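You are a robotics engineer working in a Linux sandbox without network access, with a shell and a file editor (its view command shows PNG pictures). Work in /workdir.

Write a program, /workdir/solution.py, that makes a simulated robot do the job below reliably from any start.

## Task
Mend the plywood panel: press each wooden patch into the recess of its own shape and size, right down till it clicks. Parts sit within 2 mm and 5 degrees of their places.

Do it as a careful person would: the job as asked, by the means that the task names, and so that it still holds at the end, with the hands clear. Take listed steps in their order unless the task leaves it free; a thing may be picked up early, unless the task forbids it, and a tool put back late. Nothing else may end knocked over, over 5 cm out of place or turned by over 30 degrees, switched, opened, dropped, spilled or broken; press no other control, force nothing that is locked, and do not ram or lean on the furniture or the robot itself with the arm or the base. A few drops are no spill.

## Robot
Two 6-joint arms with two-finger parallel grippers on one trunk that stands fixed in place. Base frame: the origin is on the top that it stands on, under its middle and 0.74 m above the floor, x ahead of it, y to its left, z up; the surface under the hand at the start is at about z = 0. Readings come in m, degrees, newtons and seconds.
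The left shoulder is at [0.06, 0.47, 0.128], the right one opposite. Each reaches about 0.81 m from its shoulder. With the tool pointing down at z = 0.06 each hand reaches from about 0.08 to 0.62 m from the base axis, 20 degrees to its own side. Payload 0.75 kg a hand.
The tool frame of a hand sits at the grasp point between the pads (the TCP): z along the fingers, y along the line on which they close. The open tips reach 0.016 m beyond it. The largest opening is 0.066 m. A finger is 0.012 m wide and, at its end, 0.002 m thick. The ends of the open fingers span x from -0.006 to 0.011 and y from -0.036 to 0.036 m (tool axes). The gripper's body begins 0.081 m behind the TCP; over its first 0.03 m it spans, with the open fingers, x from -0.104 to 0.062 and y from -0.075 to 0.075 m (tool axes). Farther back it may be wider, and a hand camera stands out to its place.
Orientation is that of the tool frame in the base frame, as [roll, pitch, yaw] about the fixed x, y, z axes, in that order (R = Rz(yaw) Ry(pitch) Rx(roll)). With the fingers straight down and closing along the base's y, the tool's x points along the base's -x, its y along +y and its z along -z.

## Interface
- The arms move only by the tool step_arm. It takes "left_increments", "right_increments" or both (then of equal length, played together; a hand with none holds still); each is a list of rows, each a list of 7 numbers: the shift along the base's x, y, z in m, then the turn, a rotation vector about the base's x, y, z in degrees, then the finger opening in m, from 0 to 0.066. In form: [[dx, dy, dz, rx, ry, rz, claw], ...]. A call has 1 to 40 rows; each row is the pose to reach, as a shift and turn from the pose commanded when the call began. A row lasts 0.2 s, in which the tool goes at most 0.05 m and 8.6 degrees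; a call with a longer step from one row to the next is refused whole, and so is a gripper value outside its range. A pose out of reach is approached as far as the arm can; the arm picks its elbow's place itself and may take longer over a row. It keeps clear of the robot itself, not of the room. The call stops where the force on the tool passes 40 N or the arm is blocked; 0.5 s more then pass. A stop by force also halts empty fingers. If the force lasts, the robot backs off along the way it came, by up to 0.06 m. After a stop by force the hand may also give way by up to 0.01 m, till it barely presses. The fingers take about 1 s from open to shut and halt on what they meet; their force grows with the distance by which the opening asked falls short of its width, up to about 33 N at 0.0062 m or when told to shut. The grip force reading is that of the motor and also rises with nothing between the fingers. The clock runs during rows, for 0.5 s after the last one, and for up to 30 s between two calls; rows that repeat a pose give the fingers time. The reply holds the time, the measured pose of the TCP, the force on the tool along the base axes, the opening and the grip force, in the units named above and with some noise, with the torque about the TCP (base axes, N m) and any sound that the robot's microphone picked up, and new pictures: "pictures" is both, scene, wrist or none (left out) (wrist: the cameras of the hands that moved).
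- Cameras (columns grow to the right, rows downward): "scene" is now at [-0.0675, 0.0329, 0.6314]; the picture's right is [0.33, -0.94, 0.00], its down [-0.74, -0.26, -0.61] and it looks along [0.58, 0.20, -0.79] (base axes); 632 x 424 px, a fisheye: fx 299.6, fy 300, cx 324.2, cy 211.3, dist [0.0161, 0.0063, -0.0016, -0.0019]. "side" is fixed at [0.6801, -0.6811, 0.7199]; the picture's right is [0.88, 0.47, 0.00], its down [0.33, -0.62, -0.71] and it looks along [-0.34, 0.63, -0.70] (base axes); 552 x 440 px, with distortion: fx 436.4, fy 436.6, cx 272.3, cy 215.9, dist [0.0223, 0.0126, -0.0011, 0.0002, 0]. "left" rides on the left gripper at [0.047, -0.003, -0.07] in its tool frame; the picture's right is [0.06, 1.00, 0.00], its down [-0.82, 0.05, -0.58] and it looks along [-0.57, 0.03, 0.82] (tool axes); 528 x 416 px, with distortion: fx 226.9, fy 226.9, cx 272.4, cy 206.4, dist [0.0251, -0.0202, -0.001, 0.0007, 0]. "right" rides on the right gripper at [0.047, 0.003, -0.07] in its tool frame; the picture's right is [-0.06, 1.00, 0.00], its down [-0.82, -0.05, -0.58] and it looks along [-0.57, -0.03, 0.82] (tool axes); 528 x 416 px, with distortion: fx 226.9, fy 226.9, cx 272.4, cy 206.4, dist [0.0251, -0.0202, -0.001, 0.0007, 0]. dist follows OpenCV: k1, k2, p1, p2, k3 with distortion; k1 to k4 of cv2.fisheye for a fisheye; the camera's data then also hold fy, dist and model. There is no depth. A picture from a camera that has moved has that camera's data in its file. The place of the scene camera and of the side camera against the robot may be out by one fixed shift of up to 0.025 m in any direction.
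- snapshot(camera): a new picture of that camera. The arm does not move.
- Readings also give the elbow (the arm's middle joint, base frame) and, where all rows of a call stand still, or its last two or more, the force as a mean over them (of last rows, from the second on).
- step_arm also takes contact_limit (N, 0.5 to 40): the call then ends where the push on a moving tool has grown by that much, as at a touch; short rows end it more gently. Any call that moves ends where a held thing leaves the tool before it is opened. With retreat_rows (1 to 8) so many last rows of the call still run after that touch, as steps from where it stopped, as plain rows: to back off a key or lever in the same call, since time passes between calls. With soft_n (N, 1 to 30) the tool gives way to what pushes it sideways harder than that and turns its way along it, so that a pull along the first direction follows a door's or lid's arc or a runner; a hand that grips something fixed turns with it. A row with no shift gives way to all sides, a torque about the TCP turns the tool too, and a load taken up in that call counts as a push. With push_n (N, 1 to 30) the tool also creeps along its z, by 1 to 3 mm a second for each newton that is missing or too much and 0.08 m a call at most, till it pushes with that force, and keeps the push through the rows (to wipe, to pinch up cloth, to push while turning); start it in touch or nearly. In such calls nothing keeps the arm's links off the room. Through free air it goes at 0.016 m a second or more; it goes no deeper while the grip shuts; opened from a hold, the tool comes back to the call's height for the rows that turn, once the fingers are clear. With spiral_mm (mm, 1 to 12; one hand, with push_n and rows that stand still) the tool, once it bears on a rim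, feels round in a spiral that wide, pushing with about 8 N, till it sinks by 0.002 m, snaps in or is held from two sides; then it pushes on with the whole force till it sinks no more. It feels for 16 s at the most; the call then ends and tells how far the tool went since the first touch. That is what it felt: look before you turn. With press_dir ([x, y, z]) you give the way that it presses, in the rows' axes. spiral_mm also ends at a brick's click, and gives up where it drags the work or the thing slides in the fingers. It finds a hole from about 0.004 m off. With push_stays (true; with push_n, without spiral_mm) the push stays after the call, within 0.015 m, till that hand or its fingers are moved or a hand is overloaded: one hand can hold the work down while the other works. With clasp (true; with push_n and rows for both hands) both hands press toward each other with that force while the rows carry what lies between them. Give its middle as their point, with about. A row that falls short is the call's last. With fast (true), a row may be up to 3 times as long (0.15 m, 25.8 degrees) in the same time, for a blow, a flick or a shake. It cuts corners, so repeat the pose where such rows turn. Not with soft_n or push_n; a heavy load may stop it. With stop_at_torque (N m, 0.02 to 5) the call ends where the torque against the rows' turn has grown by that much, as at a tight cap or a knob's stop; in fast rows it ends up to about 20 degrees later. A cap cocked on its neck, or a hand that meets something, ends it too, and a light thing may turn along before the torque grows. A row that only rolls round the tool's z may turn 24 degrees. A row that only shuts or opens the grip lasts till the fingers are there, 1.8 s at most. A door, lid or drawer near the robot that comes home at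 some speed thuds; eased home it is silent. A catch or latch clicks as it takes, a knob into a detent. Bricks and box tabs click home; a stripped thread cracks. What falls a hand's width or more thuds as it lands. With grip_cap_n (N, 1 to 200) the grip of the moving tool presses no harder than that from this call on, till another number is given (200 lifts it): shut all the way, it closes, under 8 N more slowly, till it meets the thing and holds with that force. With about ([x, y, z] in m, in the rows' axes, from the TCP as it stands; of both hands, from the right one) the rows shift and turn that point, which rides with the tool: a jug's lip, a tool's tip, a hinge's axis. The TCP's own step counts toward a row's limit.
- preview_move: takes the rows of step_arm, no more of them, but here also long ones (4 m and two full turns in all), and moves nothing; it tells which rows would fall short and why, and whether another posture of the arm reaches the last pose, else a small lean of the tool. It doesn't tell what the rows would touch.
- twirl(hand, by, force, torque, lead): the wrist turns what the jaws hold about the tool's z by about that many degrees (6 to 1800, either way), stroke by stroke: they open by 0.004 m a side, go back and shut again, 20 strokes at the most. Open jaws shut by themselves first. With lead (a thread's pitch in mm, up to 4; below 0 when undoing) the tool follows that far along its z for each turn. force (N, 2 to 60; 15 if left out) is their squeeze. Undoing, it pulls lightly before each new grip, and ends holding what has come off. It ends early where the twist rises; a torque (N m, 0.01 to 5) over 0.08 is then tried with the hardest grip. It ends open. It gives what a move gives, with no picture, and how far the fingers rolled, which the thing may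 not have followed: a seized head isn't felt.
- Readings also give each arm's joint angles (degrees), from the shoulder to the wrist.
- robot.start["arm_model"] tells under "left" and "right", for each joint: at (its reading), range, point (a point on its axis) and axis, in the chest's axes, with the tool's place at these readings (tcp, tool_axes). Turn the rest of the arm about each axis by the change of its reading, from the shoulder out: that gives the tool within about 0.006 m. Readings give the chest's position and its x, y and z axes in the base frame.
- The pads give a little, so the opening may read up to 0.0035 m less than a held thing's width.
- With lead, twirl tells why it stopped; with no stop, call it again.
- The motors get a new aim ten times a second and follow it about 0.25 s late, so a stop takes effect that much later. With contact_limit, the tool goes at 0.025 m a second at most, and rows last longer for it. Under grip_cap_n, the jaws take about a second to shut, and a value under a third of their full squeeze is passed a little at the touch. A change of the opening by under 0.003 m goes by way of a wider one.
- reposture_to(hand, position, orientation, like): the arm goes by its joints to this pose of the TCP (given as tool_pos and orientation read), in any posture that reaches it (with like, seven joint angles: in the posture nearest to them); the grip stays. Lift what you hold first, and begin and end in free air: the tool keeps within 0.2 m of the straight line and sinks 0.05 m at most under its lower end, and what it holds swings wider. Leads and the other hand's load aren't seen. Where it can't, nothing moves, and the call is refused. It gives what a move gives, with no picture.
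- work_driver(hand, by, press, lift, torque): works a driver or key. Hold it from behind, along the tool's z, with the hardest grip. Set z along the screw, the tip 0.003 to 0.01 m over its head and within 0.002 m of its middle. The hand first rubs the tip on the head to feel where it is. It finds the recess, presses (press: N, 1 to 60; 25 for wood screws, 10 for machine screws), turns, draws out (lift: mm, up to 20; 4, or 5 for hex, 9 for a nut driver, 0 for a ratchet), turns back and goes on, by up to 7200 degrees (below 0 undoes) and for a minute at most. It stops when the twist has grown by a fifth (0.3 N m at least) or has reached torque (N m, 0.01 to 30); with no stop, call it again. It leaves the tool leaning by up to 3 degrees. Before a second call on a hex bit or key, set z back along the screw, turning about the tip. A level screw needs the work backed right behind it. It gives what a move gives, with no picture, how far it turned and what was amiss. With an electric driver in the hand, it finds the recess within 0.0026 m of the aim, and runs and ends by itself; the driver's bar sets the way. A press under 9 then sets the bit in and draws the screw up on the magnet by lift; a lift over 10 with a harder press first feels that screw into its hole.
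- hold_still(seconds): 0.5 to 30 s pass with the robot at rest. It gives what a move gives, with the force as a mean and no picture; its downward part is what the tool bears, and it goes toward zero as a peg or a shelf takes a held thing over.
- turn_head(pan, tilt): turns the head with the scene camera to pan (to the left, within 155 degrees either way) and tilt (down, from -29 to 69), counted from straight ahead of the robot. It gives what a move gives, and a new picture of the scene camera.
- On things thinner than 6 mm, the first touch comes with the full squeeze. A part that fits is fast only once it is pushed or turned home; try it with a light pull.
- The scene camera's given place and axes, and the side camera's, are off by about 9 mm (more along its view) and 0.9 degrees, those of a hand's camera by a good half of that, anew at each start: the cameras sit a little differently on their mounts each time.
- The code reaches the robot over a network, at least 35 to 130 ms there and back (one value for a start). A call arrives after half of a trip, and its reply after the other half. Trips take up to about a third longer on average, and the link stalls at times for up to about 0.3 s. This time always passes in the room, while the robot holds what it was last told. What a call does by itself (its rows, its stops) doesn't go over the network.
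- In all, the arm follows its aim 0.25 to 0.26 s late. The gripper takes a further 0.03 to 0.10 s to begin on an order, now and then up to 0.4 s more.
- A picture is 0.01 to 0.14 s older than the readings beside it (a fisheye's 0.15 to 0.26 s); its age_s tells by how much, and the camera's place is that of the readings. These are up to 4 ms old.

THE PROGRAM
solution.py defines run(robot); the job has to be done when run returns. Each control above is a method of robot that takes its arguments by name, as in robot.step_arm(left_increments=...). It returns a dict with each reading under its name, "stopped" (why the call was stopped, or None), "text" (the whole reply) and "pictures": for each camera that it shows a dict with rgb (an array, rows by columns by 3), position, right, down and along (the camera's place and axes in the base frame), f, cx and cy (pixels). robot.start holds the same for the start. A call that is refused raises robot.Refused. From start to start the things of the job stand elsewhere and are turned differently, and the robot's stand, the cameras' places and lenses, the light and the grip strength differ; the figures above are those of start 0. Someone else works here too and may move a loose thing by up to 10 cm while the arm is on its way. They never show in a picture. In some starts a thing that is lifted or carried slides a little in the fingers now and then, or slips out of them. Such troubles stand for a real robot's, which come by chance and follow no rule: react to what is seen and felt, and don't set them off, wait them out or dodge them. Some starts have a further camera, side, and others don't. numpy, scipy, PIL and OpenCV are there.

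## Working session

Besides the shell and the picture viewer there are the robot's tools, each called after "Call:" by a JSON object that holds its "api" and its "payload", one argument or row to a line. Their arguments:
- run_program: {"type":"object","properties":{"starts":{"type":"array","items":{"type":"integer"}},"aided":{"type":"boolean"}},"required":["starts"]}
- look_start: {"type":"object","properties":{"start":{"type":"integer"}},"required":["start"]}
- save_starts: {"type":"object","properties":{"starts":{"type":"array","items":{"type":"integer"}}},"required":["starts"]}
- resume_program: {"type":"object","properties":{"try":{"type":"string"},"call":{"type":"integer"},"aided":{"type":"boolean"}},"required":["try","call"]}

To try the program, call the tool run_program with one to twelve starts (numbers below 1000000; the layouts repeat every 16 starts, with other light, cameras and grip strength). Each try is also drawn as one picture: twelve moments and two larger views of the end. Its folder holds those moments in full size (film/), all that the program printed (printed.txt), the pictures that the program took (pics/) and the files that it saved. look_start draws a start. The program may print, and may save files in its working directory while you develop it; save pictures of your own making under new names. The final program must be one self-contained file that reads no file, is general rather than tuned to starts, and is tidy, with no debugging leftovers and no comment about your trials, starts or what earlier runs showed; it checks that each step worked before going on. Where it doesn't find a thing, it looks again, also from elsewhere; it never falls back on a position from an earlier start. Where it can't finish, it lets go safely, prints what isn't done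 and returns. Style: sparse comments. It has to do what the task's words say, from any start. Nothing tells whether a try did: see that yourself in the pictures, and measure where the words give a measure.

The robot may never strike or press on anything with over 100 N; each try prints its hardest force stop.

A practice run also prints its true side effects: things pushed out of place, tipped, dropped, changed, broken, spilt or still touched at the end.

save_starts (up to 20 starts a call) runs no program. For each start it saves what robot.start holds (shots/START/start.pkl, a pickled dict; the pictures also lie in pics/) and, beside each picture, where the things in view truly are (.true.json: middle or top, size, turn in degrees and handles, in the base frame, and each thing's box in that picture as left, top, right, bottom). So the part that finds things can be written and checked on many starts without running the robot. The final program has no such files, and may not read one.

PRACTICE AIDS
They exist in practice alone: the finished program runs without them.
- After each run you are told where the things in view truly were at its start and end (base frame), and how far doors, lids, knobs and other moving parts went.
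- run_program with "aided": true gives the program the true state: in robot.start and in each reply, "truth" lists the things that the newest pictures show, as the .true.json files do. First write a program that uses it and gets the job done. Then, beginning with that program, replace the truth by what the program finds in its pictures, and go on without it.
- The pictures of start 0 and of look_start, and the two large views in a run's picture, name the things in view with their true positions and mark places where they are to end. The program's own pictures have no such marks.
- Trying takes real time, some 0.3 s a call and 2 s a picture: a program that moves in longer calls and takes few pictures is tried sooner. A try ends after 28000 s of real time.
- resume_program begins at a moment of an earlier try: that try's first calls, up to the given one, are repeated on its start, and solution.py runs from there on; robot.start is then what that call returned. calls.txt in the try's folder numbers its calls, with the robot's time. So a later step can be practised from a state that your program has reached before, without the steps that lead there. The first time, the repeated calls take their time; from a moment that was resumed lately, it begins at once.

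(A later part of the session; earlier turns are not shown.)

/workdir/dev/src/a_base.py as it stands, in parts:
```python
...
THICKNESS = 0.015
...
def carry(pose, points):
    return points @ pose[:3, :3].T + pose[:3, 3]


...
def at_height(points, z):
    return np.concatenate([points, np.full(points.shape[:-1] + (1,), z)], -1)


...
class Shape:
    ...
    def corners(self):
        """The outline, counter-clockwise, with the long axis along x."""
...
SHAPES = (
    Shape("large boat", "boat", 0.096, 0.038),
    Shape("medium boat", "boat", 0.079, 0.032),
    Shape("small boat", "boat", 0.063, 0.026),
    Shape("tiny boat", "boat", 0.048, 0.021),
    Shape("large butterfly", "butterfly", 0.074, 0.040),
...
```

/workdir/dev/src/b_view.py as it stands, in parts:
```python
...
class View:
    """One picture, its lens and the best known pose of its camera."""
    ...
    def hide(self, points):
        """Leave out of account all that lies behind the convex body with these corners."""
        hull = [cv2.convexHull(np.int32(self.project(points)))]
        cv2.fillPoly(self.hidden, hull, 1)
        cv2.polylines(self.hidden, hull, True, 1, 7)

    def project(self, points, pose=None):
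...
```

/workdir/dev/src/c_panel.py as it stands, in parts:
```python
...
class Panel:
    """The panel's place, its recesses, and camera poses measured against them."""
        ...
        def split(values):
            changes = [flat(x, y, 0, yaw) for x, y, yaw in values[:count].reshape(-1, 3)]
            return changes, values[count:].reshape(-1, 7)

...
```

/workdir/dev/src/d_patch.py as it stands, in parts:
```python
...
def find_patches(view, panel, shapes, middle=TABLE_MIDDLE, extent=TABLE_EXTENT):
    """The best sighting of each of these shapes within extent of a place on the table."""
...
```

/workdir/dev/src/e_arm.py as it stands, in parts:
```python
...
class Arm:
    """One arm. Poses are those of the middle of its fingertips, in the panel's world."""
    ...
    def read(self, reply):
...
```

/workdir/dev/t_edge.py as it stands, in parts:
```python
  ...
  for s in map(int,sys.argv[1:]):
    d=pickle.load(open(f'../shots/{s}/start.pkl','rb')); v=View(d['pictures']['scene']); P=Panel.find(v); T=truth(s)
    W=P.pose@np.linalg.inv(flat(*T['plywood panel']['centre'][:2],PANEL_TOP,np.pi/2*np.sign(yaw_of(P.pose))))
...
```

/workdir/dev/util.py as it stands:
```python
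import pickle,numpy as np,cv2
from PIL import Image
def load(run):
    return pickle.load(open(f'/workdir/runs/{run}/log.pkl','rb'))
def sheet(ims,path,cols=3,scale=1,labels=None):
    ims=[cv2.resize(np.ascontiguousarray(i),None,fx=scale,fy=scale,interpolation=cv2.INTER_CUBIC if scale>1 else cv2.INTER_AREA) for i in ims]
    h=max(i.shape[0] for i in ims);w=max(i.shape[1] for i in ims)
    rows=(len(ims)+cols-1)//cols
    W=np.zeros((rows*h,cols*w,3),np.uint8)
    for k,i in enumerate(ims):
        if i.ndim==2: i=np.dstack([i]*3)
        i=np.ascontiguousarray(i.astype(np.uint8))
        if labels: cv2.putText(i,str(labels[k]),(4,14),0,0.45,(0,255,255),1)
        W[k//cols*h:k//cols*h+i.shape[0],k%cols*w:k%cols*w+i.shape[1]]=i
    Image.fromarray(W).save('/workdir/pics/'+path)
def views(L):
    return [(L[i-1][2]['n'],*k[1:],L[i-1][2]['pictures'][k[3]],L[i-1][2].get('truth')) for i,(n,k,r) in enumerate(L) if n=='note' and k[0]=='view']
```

```bash
cd /workdir/runs/010_start2; ls -la . | head -20; head -c 28000 printed.txt
```

```text
total 159492
drwxr-xr-x  4 agent agent      4096 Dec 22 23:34 .
drwxr-xr-x 12 agent agent      4096 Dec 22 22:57 ..
-rw-r--r--  1 agent agent     38977 Jan  1  1970 calls.txt
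drwxr-xr-x  2 agent agent      4096 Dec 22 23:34 film
-rw-r--r--  1 agent agent   1422495 Jan  1  1970 film.png
-rw-r--r--  1 agent agent 161729483 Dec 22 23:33 log.pkl
drwxr-xr-x  2 agent agent     20480 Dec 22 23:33 pics
-rw-r--r--  1 agent agent     23602 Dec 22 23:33 printed.txt
-rw-r--r--  1 agent agent     59438 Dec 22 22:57 solution.py
  [5] cal left [19.06 15.11 -2.64  0.62  1.51  0.59]
  [9] cal left [-9.25 -7.17  0.16 -0.72  0.55 -0.07]
  [11] cal left [ 1.14 -1.16  0.25 -0.06  0.2   0.02]
  [13] cal left [-0.74 -1.    0.32  0.05 -0.19  0.09]
  [15] cal left [-0.14 -0.3   0.59 -0.04  0.08 -0.06]
  [17] cal left [-0.37 -0.35 -0.81 -0.02 -0.01  0.02]
  [20] cal right [ 2.01 19.67  2.97  2.78  0.28 -1.38]
  [22] cal right [-7.33 -2.49 -1.48 -0.22  0.27  0.12]
  [24] cal right [ 3.09  1.12 -0.42  0.    0.13  0.05]
  [26] cal right [ 0.63 -0.84  0.07  0.19  0.    0.09]
  [28] cal right [-0.96  0.67 -0.18 -0.09 -0.16 -0.05]
  [30] cal right [ 1.82 -0.12  0.75  0.15  0.18 -0.06]
  [32] cal right [-0.72  0.21 -0.52  0.   -0.12  0.05]
left [ 0.56  0.13 -0.12  1.37  1.57  0.88 -3.35  3.    4.13 -0.42 -0.25 -0.06 21.71 17.12 -0.08 -0.09  0.05 -0.06]
right [-1.32  0.01  0.02  1.51 -2.09 -0.51 -5.15 -2.03 -3.54 -0.3  -0.22 -0.01 -8.27 14.43  0.03  0.01 -0.   -0.15]
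[33] t=75.0 == small boat
  [34] grasp right patch [ 343.8 -401.2    7.5    0.     0.    65. ] r 0.297 lean 0 open 46 [ 12.   3. 129.  -2.  50. -54.] 0.1s
  [36] seen {'medium round': np.float64(0.72), 'small boat': np.float64(0.69)}
  [36] grasp right patch [ 343.9 -401.4    6.3    0.     0.    64.8] r 0.297 lean 0 open 46 [ 12.   3. 129.  -2.  50. -54.] 0.1s
    [38] settle True 1 [-1.54  0.48 -1.76  0.53  1.36  0.28]
    [41] settle True 3 [-0.27  0.66 -0.44  0.59 -0.32 -0.02]
  [43] shut 0.0248 seen 0.66 [-1.1  0.3  0.   0.5 -0.4  0.3]
  [45] grip [-0.5  0.3  0.3  0.4 -0.3  0. ] steady 0.63 slid 0.78 [-0.2  0.3 -0.3 -4.5 -0.3  0. ] CHANGED 0.0248 T[0.343, -0.412, 0.051] yaw -115.0 tilt 0
  [47] rest [160.    0.    7.5   0.    0.   76.6] 0.0s
  [49] grip [-0.2  0.3 -0.3 -4.5 -0.3  0. ] steady 0.71 slid 0.73 [-0.1  0.3 -0.8 -5.9 -0.3  0.2]  0.0248 T[0.155, -0.015, 0.051] yaw -103.0 tilt 6
    [53] settle True 3 [ 0.15  0.39  0.69 -0.11 -0.45 -0.01]
[57] t=110.6 == small boat
  [99] grasp left patch [160.    0.    7.5   0.    0.   76.6] r 0.496 lean 46 open 42 [  71.   21.  119.   91.   21. -116.] 1.5s
  [102] seen {'small boat': np.float64(0.84)}
  [103] grasp left patch [160.6   1.7   7.4   0.1   0.2  77.4] r 0.492 lean 0 open 42 [ 80.  34.  80.  -1.  65. -23.] 0.1s
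  [105] seen {'small boat': np.float64(0.82)}
  [106] grasp left patch [159.6   1.    6.7   0.    0.   76.9] r 0.492 lean 0 open 46 [ 80.  34.  80.  -1.  65. -23.] 0.1s
    [107] settle True 0 [-0.43 -0.58  2.55  0.26 -0.03  0.26]
    [109] settle True 2 [ 0.67  0.33  0.19 -0.41 -0.46 -0.22]
  [111] shut 0.0248 seen 0.73 [   1.3   -0.    -0.4    0.1    0.6 -179.8]
  [113] grip [ 1.   0.4 -0.3  0.2  0.6  0.3] steady 0.74 slid 0.78 [ 1.8  0.3 -2.7 -7.5  0.5  0.2]  0.0248 T[0.153, -0.011, 0.049] yaw -102.0 tilt 0
  [115] grip [ 1.   0.4 -0.3  0.2  0.6  0.3] steady 0.57 slid 0.79 [ 0.   0.1  1.  -0.7  0.5 -0.1] CHANGED 0.0248 T[0.269, 0.044, 0.054] yaw -91.0 tilt 0
  [115] drift [ 0.22  0.28  0.49 -0.02 -0.05  0.06]
    [124] settle False 8 [ 1.01  0.41  0.73 -0.05 -0.02 -0.11]
  [125] press True CLICK 1 [-0.05  0.93 -0.12 -0.19 -0.12 -0.06] [3.2, -5.8, 14.0]
[128] t=161.3 == tiny boat
  [129] grasp left patch [255.3 294.5   7.5   0.    0.  141.4] r 0.259 lean 0 open 38 [ 47.  -3. 137.  -1.  45.   9.] 0.0s
  [131] seen {'tiny boat': np.float64(0.82)}
  [131] grasp left patch [256.2 293.8   6.4   0.   -0.  139.1] r 0.26 lean 0 open 38 [ 47.  -3. 137.  -1.  44.   6.] 0.0s
    [133] settle True 1 [-0.33  0.55 -0.36 -0.06  0.17 -0.04]
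    [137] settle True 4 [ 0.07 -0.01 -0.45 -0.27 -0.33 -0.3 ]
  [139] shut 0.0198 seen 0.64 [  0.2  -0.6  -0.2   0.5   0.2 179.6]
  [141] grip [0.1 0.2 0.1 0.3 0.1 0.5] steady 0.55 slid 0.75 [-1.   0.3  0.9 -6.7  0.1  0.3] CHANGED 0.0198 T[0.243, 0.283, 0.052] yaw -39.0 tilt 0
  [143] rest [160.   20.    7.5   0.    0.  -80.5] 0.0s
  [145] grip [-1.   0.3  0.9 -6.7  0.1  0.3] steady 0.57 slid 0.77 [-0.8  0.2  1.1 -3.7 -0.1  0.5] CHANGED 0.0198 T[0.153, 0.005, 0.048] yaw -80.0 tilt 7
    [148] settle True 2 [ 0.43  1.22 -1.08 -0.03  0.39  0.01]
[152] t=191.4 == tiny boat
  [195] grasp right patch [160.   20.    7.5   0.    0.  -80.5] r 0.491 lean 46 open 38 [  69.   20.  120.   92.   24. -117.] 1.4s
  [198] seen {'tiny boat': np.float64(0.73)}
  [199] grasp right patch [160.   21.8   7.3   0.   -0.2  97.7] r 0.49 lean 0 open 38 [ 79.  34.  80.  -2.  68. -20.] 0.1s
  [201] seen {'tiny boat': np.float64(0.68)}
  [202] grasp right patch [160.1  22.5   6.3  -0.    0.1  99.7] r 0.49 lean 0 open 38 [ 79.  34.  80.  -2.  68. -22.] 0.1s
    [204] settle True 1 [ 0.11 -1.15  0.7  -0.6  -0.73 -0.07]
    [207] settle True 3 [ 0.1  -0.96 -0.76  0.11 -0.37 -0.35]
  [209] shut 0.0198 seen 0.65 [-1.   0.8 -1.   0.8 -0.6 -0.3]
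  [211] grip [-1.   0.1 -0.9  0.7 -0.6 -0.6] steady 0.64 slid 0.73 [-1.6  0.3  0.2 -3.  -0.4 -0.4]  0.0198 T[0.154, 0.008, 0.051] yaw -79.0 tilt 0
  [213] grip [-1.   0.1 -0.9  0.7 -0.6 -0.6] steady 0.38 slid 0.66 [-2.3  0.3  2.   1.6 -0.8  0.2] CHANGED 0.0198 T[0.391, -0.13, 0.054] yaw -90.0 tilt 1
  [213] drift [ 0.   -0.37  0.18  0.04  0.14  0.03]
    [216] settle True 2 [-0.05  0.36 -1.12  0.19  0.4  -0.03]
  [217] press True CLICK 1 [-0.   -0.42  0.33  0.15  0.43 -0.05] [6.0, 6.2, 14.7]
[220] t=239.3 == small round
  [221] grasp right patch [ 296.  -318.9    7.4    0.    -0.    -3.5] r 0.28 lean 0 open 38 [ 31.   0. 133.  -2.  49.   0.] 0.1s
  [223] seen {'small round': np.float64(0.88)}
  [223] grasp right patch [ 295.8 -318.3    6.4   -0.    -0.    12.8] r 0.28 lean 0 open 38 [ 31.   0. 133.  -2.  49.   0.] 0.1s
    [225] settle True 1 [ 1.5   1.31 -0.64  0.27 -0.46 -0.25]
    [229] settle True 4 [-0.08 -0.09 -0.27  0.33 -0.55  0.06]
  [231] shut 0.0184 seen 0.84 [  0.8  -0.   -1.8   0.7   0.  -15.8]
  [233] grip [ 1.   0.2 -1.7  0.9  0.   0.1] steady 0.74 slid 0.79 [ 1.4  0.3 -2.   9.5  0.   0.2]  0.0184 T[0.293, -0.33, 0.05] yaw 67.0 tilt 0
  [235] rest [160.    0.    7.5   0.    0.   76.6] 0.0s
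  [237] grip [ 1.   0.2 -1.7  0.9  0.   0.1] steady 0.72 slid 0.78 [ 1.6  0.4 -1.7  8.7  0.   0.5]  0.0184 T[0.156, -0.017, 0.052] yaw 114.0 tilt 0
    [239] settle True 1 [-0.38  0.26 -0.52  0.09  0.    0.11]
[243] t=268.9 == small round
  [494] grasp left patch [160.    0.    7.5   0.    0.   76.6] r 0.496 lean 46 open 38 [ 89.  21. 119. -97.  19. 116.] 9.1s
  [497] seen {'small round': np.float64(0.67)}
  [498] grasp left patch [157.4   1.8   8.1  -0.1   0.1   0.3] r 0.491 lean 0 open 38 [81. 34. 80. -1. 65. -1.] 0.1s
  [500] seen {}
Setback with the small round patch: it is not where it was seen
[501] t=325.6 == large butterfly
  [502] grasp left patch [497.2 292.3   7.4   0.1   0.  169.8] r 0.459 lean 0 open 46 [25. 28. 90. -1. 60. 14.] 0.0s
  [504] seen {'large butterfly': np.float64(0.92)}
  [504] grasp left patch [497.  292.4   6.6   0.1  -0.  170.9] r 0.458 lean 0 open 46 [25. 28. 90. -1. 60. 15.] 0.0s
    [507] settle True 2 [ 0.71 -1.63 -3.45 -0.21 -0.29 -0.22]
    [510] settle True 3 [ 0.63  0.42  0.18 -0.39 -0.71 -0.04]
  [512] shut 0.0232 seen 0.84 [ -0.6  -0.6  -0.4   0.7  -0.1 180. ]
  [514] grip [-0.4  0.2 -0.2  0.9 -0.1 -0.2] steady 0.58 slid 0.62 [-0.5  0.3  0.4  1.1 -0.2 -0. ]  0.0232 T[0.483, 0.286, 0.049] yaw -8.0 tilt 0
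  [516] rest [160.   20.    7.5   0.    0.  -80.5] 0.0s
  [518] grip [-0.4  0.2 -0.2  0.9 -0.1 -0.2] steady 0.54 slid 0.75 [-1.3  0.6  0.2  0.9  0.   1. ] CHANGED 0.023 T[0.153, 0.009, 0.047] yaw -78.0 tilt 1
Setback with the large butterfly patch: stopped in row 2 (left hand): the force on the tool passed its limit at 40 N (the readings are from after the stop); the commanded pose is now the measured one
  [531] rest [160.   20.    7.5   0.    0.  -80.5] 0.0s
  [533] grip [-1.3  0.6  0.2  0.9  0.   1. ] steady 0.12 slid 0.70 [ -1.5   0.5   1.7 -14.1  -0.1  -0.3] CHANGED 0.0228 T[0.153, 0.003, 0.058] yaw -81.0 tilt 16
    [541] settle True 7 [ 0.03 -0.2   1.98  0.22 -0.08 -0.01]
Setback: stopped in row 4 (left hand): the force on the tool passed its limit at 40 N (the readings are from after the stop); the commanded pose is now the measured one
  [546] rest [160.    0.    7.5   0.    0.  -80.9] 0.0s
  [548] grip [ -1.5   0.5   1.7 -14.1  -0.1  -0.3] steady 0.13 slid 0.74 [ -1.2   0.5   4.3 -27.2   0.1  -0.3] CHANGED 0.0235 T[0.155, -0.018, 0.058] yaw -80.0 tilt 15
Setback: stopped in row 2 (left hand): the force on the tool passed its limit at 40 N (the readings are from after the stop); the commanded pose is now the measured one
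Setback: a pose is out of reach
[554] t=388.5 == small butterfly
  [556] grasp left patch [257.6 459.6   7.4   0.   -0.  165.4] r 0.178 lean 0 open 38 [  8. -18. 152.  -1.  44.  -6.] 0.1s
  [558] seen {'small butterfly': np.float64(0.87), 'large round': np.float64(0.69)}
  [559] grasp left patch [257.5 460.8   7.1   0.    0.  166.2] r 0.177 lean 0 open 38 [  8. -19. 153.  -1.  44.  -6.] 0.1s
    [561] settle True 1 [-1.23  0.44 -0.84  0.19  0.04  0.31]
    [563] settle True 2 [-0.52  0.38 -0.52 -0.28 -0.17 -0.28]
  [565] shut 0.0191 seen 0.72 [   0.7   -0.2    1.5    0.2   -0.2 -179.9]
  [567] grip [ 0.9  0.3  1.6  0.4 -0.2 -0.2] steady 0.47 slid 0.57 [-0.2  0.4  5.5 -4.9 -0.1  0. ]  0.0191 T[0.239, 0.449, 0.05] yaw -13.0 tilt 0
  [569] rest [115.  -80.    7.5   0.    0.  -86.7] 0.0s
  [572] grip [ 0.9  0.3  1.6  0.4 -0.2 -0.2] steady 0.07 slid 0.71 [-3.   0.5  1.3 -0.3 -0.1 -0.1] CHANGED 0.0175 T[0.108, -0.09, 0.05] yaw -85.0 tilt 0
    [575] settle True 2 [ 1.12 -0.61  1.01 -0.19 -0.23 -0.06]
[579] t=423.4 == small butterfly
  [608] grasp right patch [115.  -80.    7.5   0.    0.  -86.7] r 0.384 lean 38 open 42 [  75.    4.  140.   93.   14. -110.] 1.0s
  [612] seen {'small butterfly': np.float64(0.79), 'small round': np.float64(0.74)}
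  [613] grasp right patch [117.2 -80.    7.    0.   -0.1  93. ] r 0.381 lean 0 open 38 [ 82.  16. 110.  -2.  56. -12.] 0.1s
  [615] seen {'small butterfly': np.float64(0.88)}
  [616] grasp right patch [116.9 -80.8   6.8  -0.   -0.   93. ] r 0.38 lean 0 open 38 [ 82.  16. 111.  -2.  56. -12.] 0.1s
    [617] settle True 0 [ 0.61 -0.4   3.67 -0.1  -0.11  0.05]
    [623] settle True 6 [-0.41  0.38  0.63  0.33 -0.33 -0.02]
  [625] shut 0.0175 seen 0.72 [ 0.2  0.4 -1.3  0.1 -0.6  0.7]
  [627] grip [-3.2  0.  -1.2  0.1 -0.5  0. ] steady 0.64 slid 0.71 [-3.5 -0.  -0.5 -1.5 -0.5 -0.1]  0.0175 T[0.114, -0.098, 0.051] yaw -87.0 tilt 1
  [629] grip [-3.2  0.  -1.2  0.1 -0.5  0. ] steady 0.57 slid 0.71 [-3.8  0.3  1.1  1.8 -0.5 -0.4]  0.0175 T[0.34, -0.046, 0.051] yaw -90.0 tilt 1
  [629] drift [-0.08  0.59  0.79  0.09  0.01  0.22]
    [636] settle True 6 [ 0.02 -0.33 -0.18 -0.54  0.48 -0.04]
  [638] press True CLICK 2 [ 0.17  0.13 -2.44 -0.5   0.47 -0.  ] [0.6, 0.4, 11.1]
[641] t=477.9 == small round
  [643] grasp left patch [163.6 -17.7   7.3  -0.    0.    0.2] r 0.511 lean 0 open 66 [80. 38. 73. -1. 68. -1.] 0.1s
  [646] seen {}
Setback with the small round patch: it is not where it was seen
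[647] t=491.3 == large butterfly
  [716] grasp right patch [166.4   7.2   7.4   0.    0.  103.1] r 0.48 lean 46 open 62 [  70.   18.  124.  105.   20. -124.] 2.3s
  [719] seen {}
Setback with the large butterfly patch: it is not where it was seen
[720] t=514.9 == large boat
  [721] grasp right patch [ 485.5 -393.7    7.5   -0.    -0.    29.1] r 0.438 lean 0 open 58 [ 10.  25.  96.  -2.  62. -20.] 0.0s
  [723] seen {'large boat': np.float64(0.71)}
  [723] grasp right patch [ 486.7 -392.5    6.2    0.    -0.    29.2] r 0.44 lean 0 open 58 [ 10.  25.  95.  -2.  62. -20.] 0.0s
    [724] settle True 0 [ 0.62 -0.41  3.07 -0.24  0.12 -0.02]
    [727] settle True 3 [ 0.51 -0.46 -0.23  0.16 -0.27 -0.12]
  [729] shut 0.0368 seen 0.67 [-0.2  1.  -0.8  0.2 -0.  -0.1]
  [731] grip [ 0.2  0.4 -0.5  0.1 -0.  -0.3] steady 0.60 slid 0.75 [-0.8  0.5 -0.9 -4.1  0.   0.1] CHANGED 0.0368 T[0.488, -0.402, 0.052] yaw -150.0 tilt 0
  [733] rest [160.    0.    7.5   0.    0.   76.6] 0.0s
  [735] grip [-0.8  0.5 -0.9 -4.1  0.   0.1] steady 0.23 slid 0.72 [ 0.1 -0.1 -1.7 -3.5 -0.4  3.9] CHANGED 0.0368 T[0.157, -0.017, 0.05] yaw -100.0 tilt 4
Setback with the large boat patch: stopped in row 3 (right hand): the force on the tool passed its limit at 40 N (the readings are from after the stop); the commanded pose is now the measured one
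  [742] rest [160.   20.    7.5   0.    0.   77.2] 0.0s
  [744] grip [ 0.1 -0.1 -1.7 -3.5 -0.4  3.9] steady 0.30 slid 0.75 [-1.3  0.3  4.3  8.2  0.5  5.1] CHANGED 0.0368 T[0.154, 0.008, 0.065] yaw -100.0 tilt 15
Setback: stopped in row 3 (right hand): the force on the tool passed its limit at 40 N (the readings are from after the stop); the commanded pose is now the measured one
  [753] rest [160.   20.    7.5   0.    0.   77.2] 0.0s
  [755] grip [-1.3  0.3  4.3  8.2  0.5  5.1] steady 0.33 slid 0.57 [ 2.5  0.4 10.3 19.5  1.7  5.8] CHANGED 0.0368 T[0.152, 0.011, 0.062] yaw -101.0 tilt 14
Setback: stopped in row 3 (right hand): the force on the tool passed its limit at 40 N (the readings are from after the stop); the commanded pose is now the measured one
  [763] rest [160.   20.    7.5   0.    0.   77.2] 0.0s
  [765] grip [ 2.5  0.4 10.3 19.5  1.7  5.8] steady 0.07 slid 0.39 [-1.7  1.1 11.8 26.9  2.2  6.6] CHANGED 0.0368 T[0.153, 0.005, 0.056] yaw -101.0 tilt 15
Setback: stopped in row 3 (right hand): the force on the tool passed its limit at 40 N (the readings are from after the stop); the commanded pose is now the measured one
[769] t=576.6 == large round
  [770] grasp left patch [346.2 443.8   7.4   0.    0.   17.8] r 0.268 lean 0 open 58 [  9.  -2. 135.  -1.  45.  -1.] 0.0s
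  [773] seen {'medium boat': np.float64(0.9), 'large round': np.float64(0.86)}
  [773] grasp left patch [347.9 444.3   5.8   0.1  -0.    2.1] r 0.269 lean 0 open 58 [  9.  -1. 135.  -1.  45.  -1.] 0.0s
    [774] settle True 0 [-0.71 -0.49  2.74  0.23 -0.06 -0.21]
    [778] settle True 4 [ 0.39  0.05  0.03 -0.28 -0.88 -0.16]
  [780] shut 0.0386 seen 0.8 [ 0.1  0.6  1.   1.  -0.1 11.2]
  [782] grip [-0.   0.3  1.1  0.9 -0.1 -0.2] steady 0.82 slid 0.84 [-0.1  0.3  1.2  0.2 -0.1  0.3]  0.0386 T[0.329, 0.433, 0.051] yaw 176.0 tilt 0
  [784] rest [145.  -60.    7.5   0.    0.  -83.4] 0.0s
  [786] grip [-0.   0.3  1.1  0.9 -0.1 -0.2] steady 0.82 slid 0.84 [-0.1  0.3  1.3  0.9 -0.1  0.4]  0.0386 T[0.14, -0.072, 0.046] yaw 102.0 tilt 0
    [788] settle True 1 [ 0.09 -0.5   0.54 -0.11 -0.12 -0.04]
[792] t=612.2 == large round
  [1033] grasp right patch [145.  -60.    7.5   0.    0.  -83.4] r 0.405 lean -36 open 58 [67. 38. 80. 20. 93. 34.] 9.2s
  [1037] seen {'large round': np.float64(0.87), 'large boat': np.float64(0.6)}
  [1038] grasp right patch [144.4 -59.7   6.4  -0.   -0.   -7.7] r 0.407 lean 0 open 58 [ 78.  20. 104.  -2.  58.   0.] 0.1s
  [1040] seen {}
Setback with the large round patch: it is not where it was seen
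[1041] t=667.9 == large butterfly
  [1043] grasp right patch [162.8  23.2   7.4   0.    0.   95.9] r 0.492 lean 0 open 46 [ 78.  34.  80.  -2.  68. -19.] 0.1s
  [1045] seen {}
Setback with the large butterfly patch: it is not where it was seen
[1046] t=672.3 == large boat
Setback with the large boat patch: no hand can get at it
[1048] t=676.9 == large boat
Setback with the large boat patch: no hand can get at it
[1050] t=681.5 == large round
  [1052] grasp right patch [145.2 -60.3   7.5   0.   -0.  -12.7] r 0.406 lean 0 open 58 [ 78.  20. 104.  -2.  58.   0.] 0.1s
  [1054] seen {'large round': np.float64(0.81)}
  [1055] grasp right patch [144.5 -60.2   6.9   0.1   0.1  -4.5] r 0.406 lean 0 open 58 [ 78.  20. 104.  -2.  58.   0.] 0.1s
    [1056] settle True 0 [ 0.79 -1.03  3.08 -0.03 -0.07 -0.25]
    [1059] settle True 3 [-0.39 -0.09 -0.03  0.3   0.19  0.29]
  [1061] shut 0.0384 seen 0.85 [  1.6   0.   -1.5   0.4   0.2 -80.6]
  [1063] grip [ 1.5  0.2 -1.3  0.2  0.2 -0.2] steady 0.78 slid 0.80 [ 1.4  0.3 -1.   0.7  0.2  0.1]  0.0384 T[0.139, -0.074, 0.052] yaw 102.0 tilt 0
  [1065] grip [ 1.5  0.2 -1.3  0.2  0.2 -0.2] steady 0.65 slid 0.79 [ 1.   0.5 -0.   1.8  0.3 -0.3]  0.0384 T[0.427, -0.264, 0.051] yaw 55.0 tilt 0
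  [1065] drift [0.05 0.49 0.72 0.06 0.12 0.03]
    [1074] settle False 8 [-0.44  0.14  0.02  0.22 -0.25  0.24]
  [1076] press True CLICK 2 [ 0.36  0.42 -2.43  0.4  -0.55  0.16] [4.4, 1.9, 17.9]
[1079] t=717.0 == small round
  [1080] grasp left patch [258.  -17.4  25.5  -0.    0.    0.5] r 0.534 lean 0 open 38 [70. 41. 63. -1. 75. -1.] 0.1s
  [1083] seen {}
Setback with the small round patch: it is not where it was seen
[1084] t=728.5 == medium boat
  [1085] grasp left patch [449.3 408.8   7.4   0.    0.   16.8] r 0.376 lean 10 open 50 [ 14.  10. 119.  -9.  41.  36.] 0.1s
  [1087] seen {'medium boat': np.float64(0.77)}
  [1087] grasp left patch [450.4 409.9   6.8   0.   -0.   15.9] r 0.377 lean 10 open 50 [ 14.  10. 119.  -9.  40.  35.] 0.1s
    [1091] settle True 3 [ 0.91 -0.04 -0.46 -0.08 -0.13  0.22]
    [1096] settle True 5 [ 0.2  -0.08  0.18 -0.17  0.03 -0.09]
  [1098] shut 0.0306 seen 0.71 [-2.6  0.8 -1.4 10.2 -0.5 -0.2]
  [1100] grip [-2.7  0.2 -1.  10.1 -0.4  0.1] steady 0.67 slid 0.80 [-2.8  0.2 -1.4  7.4 -0.2  0.2]  0.0306 T[0.432, 0.398, 0.049] yaw 17.0 tilt 0
  [1102] grip [-2.7  0.2 -1.  10.1 -0.4  0.1] steady 0.62 slid 0.74 [-2.8  0.3 -1.6  7.1 -0.1  0.1]  0.0306 T[0.23, -0.067, 0.047] yaw -90.0 tilt 1
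  [1102] drift [-0.46  0.02  0.29 -0.02  0.   -0.01]
    [1110] settle True 7 [-0.04 -0.13  0.19 -0.16  0.64 -0.46]
  [1111] press True CLICK 1 [ 0.22 -0.37 -1.32 -0.43  0.57 -0.52] [0.8, -2.7, 6.7]
[1114] t=771.0 == medium round
  [1115] grasp right patch [ 454.7 -473.1    7.4    0.    -0.     6.7] r 0.404 lean 0 open 46 [ -1.  19. 105.  -2.  58.   0.] 0.1s
  [1118] seen {'medium round': np.float64(0.76)}
  [1118] grasp right patch [ 455.5 -474.     6.     0.    -0.     5.2] r 0.404 lean 0 open 46 [ -1.  20. 105.  -2.  58.   0.] 0.1s
    [1120] settle True 1 [-0.38  0.72 -1.34  0.29  0.15  0.4 ]
    [1121] settle True 1 [ 0.06 -0.8  -0.71 -0.08  0.12 -0.16]
  [1123] shut 0.0285 seen 0.82 [ 1.4  1.   2.2 -0.1 -0.1  9.9]
  [1125] grip [ 1.2  0.3  2.2 -0.2 -0.1  0. ] steady 0.80 slid 0.84 [ 1.1  0.4  2.6  2.7 -0.1  0.4]  0.0285 T[0.457, -0.483, 0.051] yaw -12.0 tilt 0
  [1127] rest [115.  -40.    7.5   0.    0.   81.3] 0.0s
  [1129] grip [ 1.2  0.3  2.2 -0.2 -0.1  0. ] steady 0.10 slid 0.81 [ 1.2  0.5 -1.7  3.5 -0.1 -0.1] CHANGED 0.0285 T[0.111, -0.058, 0.047] yaw 72.0 tilt 1
    [1131] settle True 1 [ 0.04 -0.66 -0.56 -0.13  0.09 -0.02]
[1135] t=805.1 == medium round
  [1323] grasp left patch [115.  -40.    7.5   0.    0.   81.3] r 0.531 lean 38 open 46 [ 80.  25. 106.  48.  20. -69.] 7.1s
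  [1326] seen {'medium round': np.float64(0.82)}
  [1327] grasp left patch [115.9 -41.9   6.8   0.    0.    3.8] r 0.53 lean 0 open 46 [86. 42. 66. -1. 71. -1.] 0.2s
  [1329] seen {}
Setback with the medium round patch: it is not where it was seen
[1330] t=850.8 == medium round
  [1331] SEARCH
  [1335] grasp left patch [115.3 -42.4   7.5   0.   -0.  -15.8] r 0.531 lean 0 open 46 [86. 42. 66. -1. 71. -1.] 0.1s
  [1338] seen {}
Setback with the medium round patch: it is not where it was seen
[1339] t=867.9 == medium round
  [1340] SEARCH
  [1344] grasp left patch [115.4 -42.4   7.4   0.   -0.  -19.1] r 0.531 lean 0 open 46 [86. 42. 66. -1. 71. -1.] 0.1s
  [1347] seen {}
Setback with the medium round patch: it is not where it was seen
[1348] t=885.1 == large butterfly
  [1386] grasp right patch [162.9  23.2   7.4   0.    0.   96.1] r 0.495 lean 46 open 50 [  70.   20.  120.   96.   22. -118.] 1.2s
  [1390] seen {}
Setback with the large butterfly patch: it is not where it was seen
[1391] t=905.2 == large boat
Setback with the large boat patch: no hand can get at it
[1393] t=908.8 == medium round
  [1428] grasp left patch [115.3 -42.5   7.4   0.   -0.  -19.2] r 0.531 lean 10 open 46 [86. 34. 79. -1. 55. -1.] 1.2s
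  [1432] seen {'medium round': np.float64(0.82)}
  [1433] grasp left patch [115.  -41.5   7.4   0.   -0.    1.9] r 0.53 lean 0 open 46 [86. 42. 66. -1. 71. -1.] 0.1s
    [1434] settle True 0 [-1.03 -0.12  2.19 -0.15  0.2  -0.35]
    [1441] settle True 7 [-0.2  -0.14 -0.34 -0.43 -0.03  0.12]
  [1443] shut 0.0285 seen 0.84 [ 1.7  0.6 -2.   0.4 -0.2 87.2]
  [1445] grip [ 1.5  0.2 -2.   0.3 -0.2  0.5] steady 0.82 slid 0.83 [ 1.6  0.2 -1.8  2.6 -0.2  0.7]  0.0285 T[0.108, -0.058, 0.052] yaw 72.0 tilt 0
  [1447] grip [ 1.5  0.2 -2.   0.3 -0.2  0.5] steady 0.71 slid 0.84 [ 0.7  0.3 -0.6  4.  -0.2  0.4]  0.0285 T[0.247, 0.119, 0.055] yaw 101.0 tilt 0
  [1447] drift [ 0.08  0.12  0.44 -0.01  0.11  0.09]
    [1455] settle True 7 [-0.02  0.08  0.   -0.62 -0.01  0.27]
  [1458] press True CLICK 3 [ 0.89 -1.37 -4.17 -1.37 -0.68  0.47] [-0.2, 0.2, 30.2]
[1461] t=962.6 == large boat
Setback with the large boat patch: no hand can get at it
[1463] t=966.8 == large boat
Setback with the large boat patch: no hand can get at it
[1465] t=971.5 == large butterfly
  [1467] grasp right patch [163.1  23.5   7.4   0.    0.   96. ] r 0.492 lean 0 open 46 [ 78.  34.  80.  -2.  68. -19.] 0.1s
  [1470] seen {'large boat': np.float64(0.61)}
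Setback with the large butterfly patch: it is not where it was seen
[1471] t=983.3 == large butterfly
  [1472] SEARCH
Setback with the large butterfly patch: it is nowhere to be seen
[1501] t=1035.5 == small round
Setback with the small round patch: no hand can get at it
[1503] t=1040.5 == small round
Setback with the small round patch: no hand can get at it
[1505] t=1045.5 == small round
Setback with the small round patch: no hand can get at it
[1507] t=1050.9 == large butterfly
  [1509] grasp right patch [163.1  22.4   7.4   0.    0.   96.1] r 0.491 lean 0 open 46 [ 78.  34.  80.  -2.  68. -19.] 0.1s
  [1511] seen {}
Setback with the large butterfly patch: it is not where it was seen
[1512] t=1056.7 == large boat
Setback with the large boat patch: no hand can get at it
[1514] t=1061.4 == large boat
Setback with the large boat patch: no hand can get at it
[1516] t=1065.7 == large boat
Setback with the large boat patch: no hand can get at it
[1518] t=1070.3 == small round
Setback with the small round patch: no hand can get at it
[1520] t=1075.7 == small round
Setback with the small round patch: no hand can get at it
[1522] t=1081.0 == small round
Setback with the small round patch: no hand can get at it
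[1524] t=1086.4 == large butterfly
  [1525] SEARCH
Setback with the large butterfly patch: it is nowhere to be seen
[1554] t=1138.3 == large butterfly
  [1555] SEARCH
  [1559] grasp right patch [163.3  23.3   7.4   0.    0.   96.1] r 0.492 lean 0 open 46 [ 78.  34.  80.  -2.  68. -19.] 0.1s
  [1561] seen {}
Setback with the large butterfly patch: it is not where it was seen
[1562] t=1154.2 == large boat
Setback with the large boat patch: no hand can get at it
[1564] t=1158.8 == large boat
Setback with the large boat patch: no hand can get at it
[1566] t=1163.2 == large boat
Setback with the large boat patch: no hand can get at it
[1568] t=1167.9 == small round
Setback with the small round patch: no hand can get at it
[1570] t=1173.3 == small round
Setback with the small round patch: no hand can get at it
[1572] t=1178.9 == large butterfly
  [1573] SEARCH
Setback with the large butterfly patch: it is nowhere to be seen
[1602] t=1230.8 == large butterfly
  [1603] SEARCH
Setback with the large butterfly patch: it is nowhere to be seen
[1633] t=1284.8 == large butterfly
  [1634] SEARCH
  [1638] grasp right patch [163.3  23.3   7.4   0.    0.   96. ] r 0.492 lean 0 open 46 [ 78.  34.  80.  -2.  68. -19.] 0.1s
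  [1640] seen {}
Setback with the large butterfly patch: it is not where it was seen
Not done: large boat, large butterfly, small round
real 2179 cpu 173
```

View /workdir/runs/010_start2/film.png

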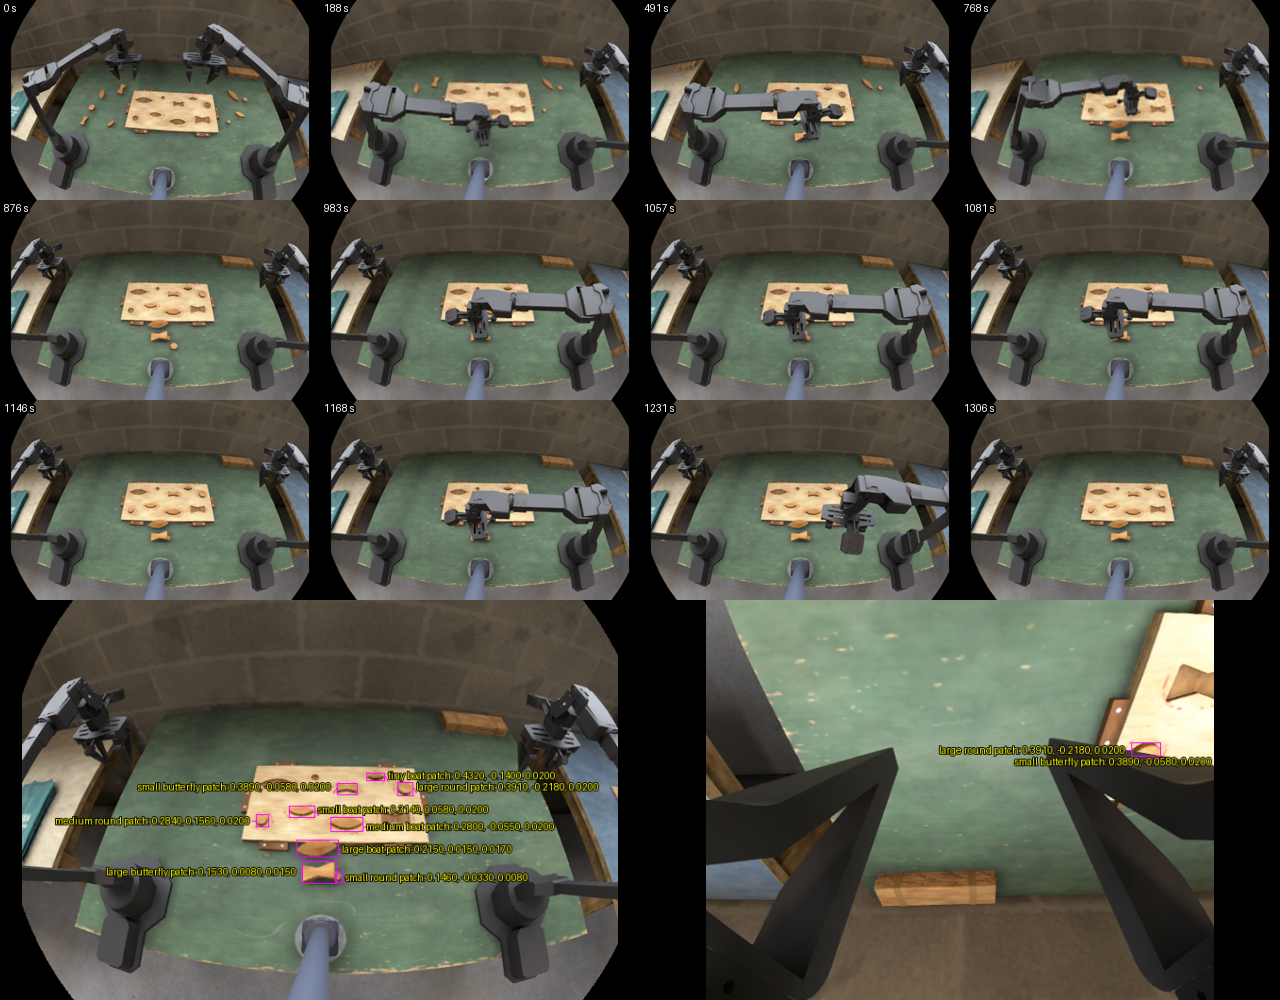

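```bash
cd /workdir/dev && cat t_panel.py t_patch.py t_edge.py | head -120; cat > lib.py <<'EOF'
import glob, sys, pickle, numpy as np, cv2
from util import *
for f in sorted(glob.glob('/workdir/dev/src/[a-g]_*.py')): exec(compile(open(f).read(), f, 'exec'))
np.set_printoptions(suppress=True, linewidth=200, precision=2)
BY = {s.name: s for s in SHAPES}
class Run:
    def __init__(s, name):
        name = glob.glob(f'/workdir/runs/{int(name):03d}_*')[0].split('/')[-1]
        s.L = L = load(name); s.calls = {e[2]['n']: e for e in L if 'n' in e[2]}
        s.notes = [e[1] for e in L if e[0] == 'note']
        s.looks = {n[1]: n for n in s.notes if n[0] == 'look'}
        s.noted = {n[1]: n for n in s.notes if n[0] == 'note'}
        s.grips = {n[1]: n for n in s.notes if n[0] == 'grip'}
        cal = [n for n in s.notes if n[0] == 'cal']
        if cal:
            s.cal = cal[0]; s.panel = Panel(cal[0][2]); s.panel.recesses = {BY[k]: v for k, v in cal[0][3].items()}
    def view(s, n):
        if n in s.looks:
            _, _, side, cam, tip, opening = s.looks[n]
            v = View(s.calls[n][2]['pictures'][side]); v.pose = cam.copy(); v.tip = tip; v.side = side; v.opening = opening
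            for sd in (1, -1): v.hide(carry(tip, (Arm.FINGER + [0, opening / 2, 0]) * [1, sd, 1]))
        else:
            v = View(s.calls[n][2]['pictures']['scene'])
            if n in s.noted: v.pose = s.noted[n][2].copy()
        v.truth = {t['name'].replace(' patch', ''): t for t in s.calls[n][2].get('truth') or []}
        return v
def over(v, items, scale=1, crop=None, hid=True):
    im = np.uint8(np.clip(v.rgb, 0, 255)).copy()
    im = cv2.resize(im, None, fx=scale, fy=scale, interpolation=cv2.INTER_CUBIC)
    if hid:
        for c in cv2.findContours(v.hidden, cv2.RETR_LIST, cv2.CHAIN_APPROX_SIMPLE)[0]: cv2.polylines(im, [c * scale], True, (0, 0, 255), 1)
    for shape, pose, col in items:
        for z in (-.5, .5):
            p = v.project(carry(pose, at_height(shape.corners(), z * THICKNESS)))
            cv2.polylines(im, [np.int32(np.round(((p + .5) * scale - .5) * 16))], True, col, 1, cv2.LINE_AA, 4)
    if crop is not None:
        c, h = crop; c = np.int32(np.array(c) * scale); h = h * scale
        im = cv2.copyMakeBorder(im, h, h, h, h, cv2.BORDER_CONSTANT)[c[1]:c[1] + 2 * h, c[0]:c[0] + 2 * h]
    return im
EOF
cat > a1.py <<'EOF'
from lib import *
R = Run(10); ims = []; lab = []
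for n in (500, 646, 1040, 1329, 1338, 1054):
    v = R.view(n); reg = R.noted[n][4]
    f = find_patches(v, R.panel, [s for s in SHAPES if s.name not in R.noted[n][3]], *reg)
    print(n, [(s.shape.name, round(s.support, 2), round(s.match, 2), (s.spot * 1e3).round()) for s in find_patches.all])
    ims.append(over(v, [(s.shape, s.pose, (255, 0, 255)) for s in f.values()])); lab.append(n)
sheet(ims, 'a1.png', 3, 1, lab)
EOF
python3 a1.py
```

```text
import sys,glob,json,time
from util import *
for f in sorted(glob.glob('src/[a-e]_*.py')): exec(open(f).read())
np.set_printoptions(suppress=True,linewidth=170,precision=2)
TRUE={'large butterfly':(-52,-152),'medium boat':(-70,-25),'small boat':(-36,88),'medium round':(-66,186),'large round':(42,-188),'tiny boat':(82,-110),'small butterfly':(40,-28),'small round':(78,58),'large boat':(52,162)}
def maperr(P):
    F=flat(*P.pose[:3,3],wrapped(yaw_of(P.pose)-np.pi/2,np.pi))
    E=np.array([np.r_[local(F,p[:3,3])[:2]*1e3-TRUE[s.name],0 if s.kind=='round' else wrapped(yaw_of(p)-yaw_of(P.pose),np.pi)/DEG] for s,p in P.recesses.items()])
    return abs(E).max(0)
if __name__=='__main__':
  for s in map(int,sys.argv[1:]):
    d=pickle.load(open(f'../shots/{s}/start.pkl','rb')); v=View(d['pictures']['scene']); t=time.time(); g=v.pose
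    P=Panel.find(v)
    if P is None: print(s,'none'); continue
    o=f'{s} {P.pose[:2,3]*1e3} {difference(v.pose,g)*([1e3]*3+[57.3]*3)} {maperr(P)}'; V=[]
    for h in('left','right'):
        w=View(d['pictures'][h]); g=w.pose; r=P.locate(w); o+=f' | {r[0]} {r[1]:.2f} {difference(w.pose,g)[3:]/DEG}'; V.append(w)
    P.refine(V); print(o,maperr(P),round(time.time()-t,1))
from t_panel import *
def truth(s):
    T={}
    for f in glob.glob(f'../shots/{s}/pics/*.true.json'):
        for t in json.load(open(f))['things']: T[t['name']]=t
    return T
def draw(v,F,rgb):
    im=cv2.resize(np.ascontiguousarray(rgb),None,fx=2,fy=2,interpolation=cv2.INTER_CUBIC)
    for f in F:
        p=v.project(carry(f.pose,silhouette(v,f.shape,f.pose)[0]))
        for q in p[::2]: cv2.circle(im,tuple(np.int32(np.round(q*2+.5))),0,(0,255,255),-1)
        cv2.putText(im,f'{f.shape.name} {f.support:.2f}',tuple(np.int32(p.max(0)*2)),0,.4,(255,255,255),1)
    return im
if __name__=='__main__':
  ims=[]
  for s in map(int,sys.argv[1:]):
    d=pickle.load(open(f'../shots/{s}/start.pkl','rb')); v=View(d['pictures']['scene']); P=Panel.find(v); T=truth(s)
    W=P.pose@np.linalg.inv(flat(*T['plywood panel']['centre'][:2],PANEL_TOP,np.pi/2*np.sign(yaw_of(P.pose))))
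    for c in ('scene','left','right'):
        if c!='scene': v=View(d['pictures'][c]); P.locate(v)
        t=time.time(); F=find_patches(v,P,SHAPES); o=f'{s} {c[0]} {time.time()-t:.1f}s'
        for sh in SHAPES:
            if sh not in F: o+=' |      -      '; continue
            tt=T.get(sh.name+' patch'); f=F[sh]
            e=np.linalg.norm(carry(W,np.array(tt['centre']))[:2]-f.spot)*1e3 if tt else -1
            o+=f' |{"!" if e>10 else " "}{e:4.1f} {f.support*100:3.0f} {f.match*100:3.0f}'
        print(o)
        if c=='scene': ims.append(draw(v,F.values(),d['pictures'][c]['rgb']))
  sheet(ims[:4],'a1.png',2,0.8)
from t_patch import *
def zoom(v,rgb,f,k=None,span=2,N=300):
    pts,nr=silhouette(v,f.shape,f.pose); p=v.project(carry(f.pose,pts)); c=(p.max(0)+p.min(0))/2; h=int(np.ptp(p,axis=0).max()/2*1.25)+4; k=N/(2*h)
    M=np.array([[k,0,N/2-k*c[0]],[0,k,N/2-k*c[1]]]); im=cv2.warpAffine(rgb,M,(N,N),flags=cv2.INTER_CUBIC)
    ok,e,_=patch_edges(v,f.shape,f.pose,pts,nr,span)
    for q in p: cv2.circle(im,tuple(np.int32(np.round(M@np.r_[q,1]))),1,(0,255,255),-1)
    for q in e[ok]: cv2.circle(im,tuple(np.int32(np.round(M@np.r_[q,1]))),1,(255,0,255),-1)
    return im
if __name__=='__main__':
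  ims=[];lab=[]
  for s in map(int,sys.argv[1:]):
    d=pickle.load(open(f'../shots/{s}/start.pkl','rb')); v=View(d['pictures']['scene']); P=Panel.find(v); T=truth(s)
    W=P.pose@np.linalg.inv(flat(*T['plywood panel']['centre'][:2],PANEL_TOP,np.pi/2*np.sign(yaw_of(P.pose))))
    for c in ('scene','left','right'):
        if c!='scene': v=View(d['pictures'][c]); P.locate(v)
        for sh in SHAPES:
            tt=T.get(sh.name+' patch')
            if not tt: continue
            pose=W@flat(*tt['centre'][:2],.0075,tt['yaw']*DEG)
            if not v.shows(pose[None,:3,3])[0]: continue
            f=trace(v,sh,pose,LYING,.006); ims.append(zoom(v,d['pictures'][c]['rgb'],f)); lab.append(f'{s} {c} {sh.name} {f.support:.2f} {np.median(trace.res):.2f}')
  sheet(ims[:20],'a1.png',5,1,lab)
500 []
646 [('large boat', np.float64(0.09), np.float32(0.47), array([161.,  -1.])), ('medium boat', np.float64(0.08), np.float32(0.48), array([162.,  11.])), ('large butterfly', np.float64(0.55), np.float32(0.59), array([162.,   6.])), ('large round', np.float64(0.19), np.float32(0.55), array([158.,  23.])), ('medium round', np.float64(0.2), np.float32(0.53), array([160.,  24.])), ('small round', np.float64(0.25), np.float32(0.57), array([156., -29.]))]
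1040 [('medium round', np.float64(0.32), np.float32(0.58), array([154., -12.])), ('small round', np.float64(0.58), np.float32(0.67), array([152., -18.])), ('large boat', np.float64(0.41), np.float32(0.69), array([225.,  40.])), ('medium boat', np.float64(0.37), np.float32(0.75), array([222.,  35.])), ('large butterfly', np.float64(0.24), np.float32(0.62), array([229.,  81.])), ('large round', np.float64(0.26), np.float32(0.53), array([226.,  48.])), ('medium round', np.float64(0.26), np.float32(0.6), array([227.,  18.])), ('small round', np.float64(0.19), np.float32(0.55), array([226.,  11.]))]
1329 [('small round', np.float64(0.55), np.float32(0.62), array([152., -18.])), ('small round', np.float64(0.11), np.float32(0.56), array([230.,   2.]))]
1338 [('medium round', np.float64(0.78), np.float32(0.64), array([115., -42.])), ('small round', np.float64(0.27), np.float32(0.45), array([110., -43.])), ('medium round', np.float64(0.17), np.float32(0.46), array([155., -13.])), ('small round', np.float64(0.6), np.float32(0.66), array([153., -18.])), ('small round', np.float64(0.12), np.float32(0.6), array([230.,   2.]))]
1054 [('large round', np.float64(0.81), np.float32(0.8), array([144., -60.])), ('medium round', np.float64(0.2), np.float32(0.49), array([147., -64.])), ('small round', np.float64(0.2), np.float32(0.5), array([154., -61.])), ('large boat', np.float64(0.24), np.float32(0.55), array([159.,  15.])), ('medium boat', np.float64(0.33), np.float32(0.57), array([159.,   5.])), ('large butterfly', np.float64(0.49), np.float32(0.61), array([159.,  22.])), ('large round', np.float64(0.22), np.float32(0.52), array([158.,  41.])), ('medium round', np.float64(0.39), np.float32(0.56), array([155., -13.])), ('small round', np.float64(0.54), np.float32(0.66), array([153., -18.])),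 ('large boat', np.float64(0.55), np.float32(0.69), array([226.,  40.])), ('medium boat', np.float64(0.43), np.float32(0.75), array([222.,  35.])), ('large butterfly', np.float64(0.19), np.float32(0.59), array([228.,  77.])), ('large round', np.float64(0.1), np.float32(0.54), array([223.,  40.])), ('medium round', np.float64(0.17), np.float32(0.58), array([225.,  24.])), ('small round', np.float64(0.3), np.float32(0.63), array([229.,   9.]))]
```

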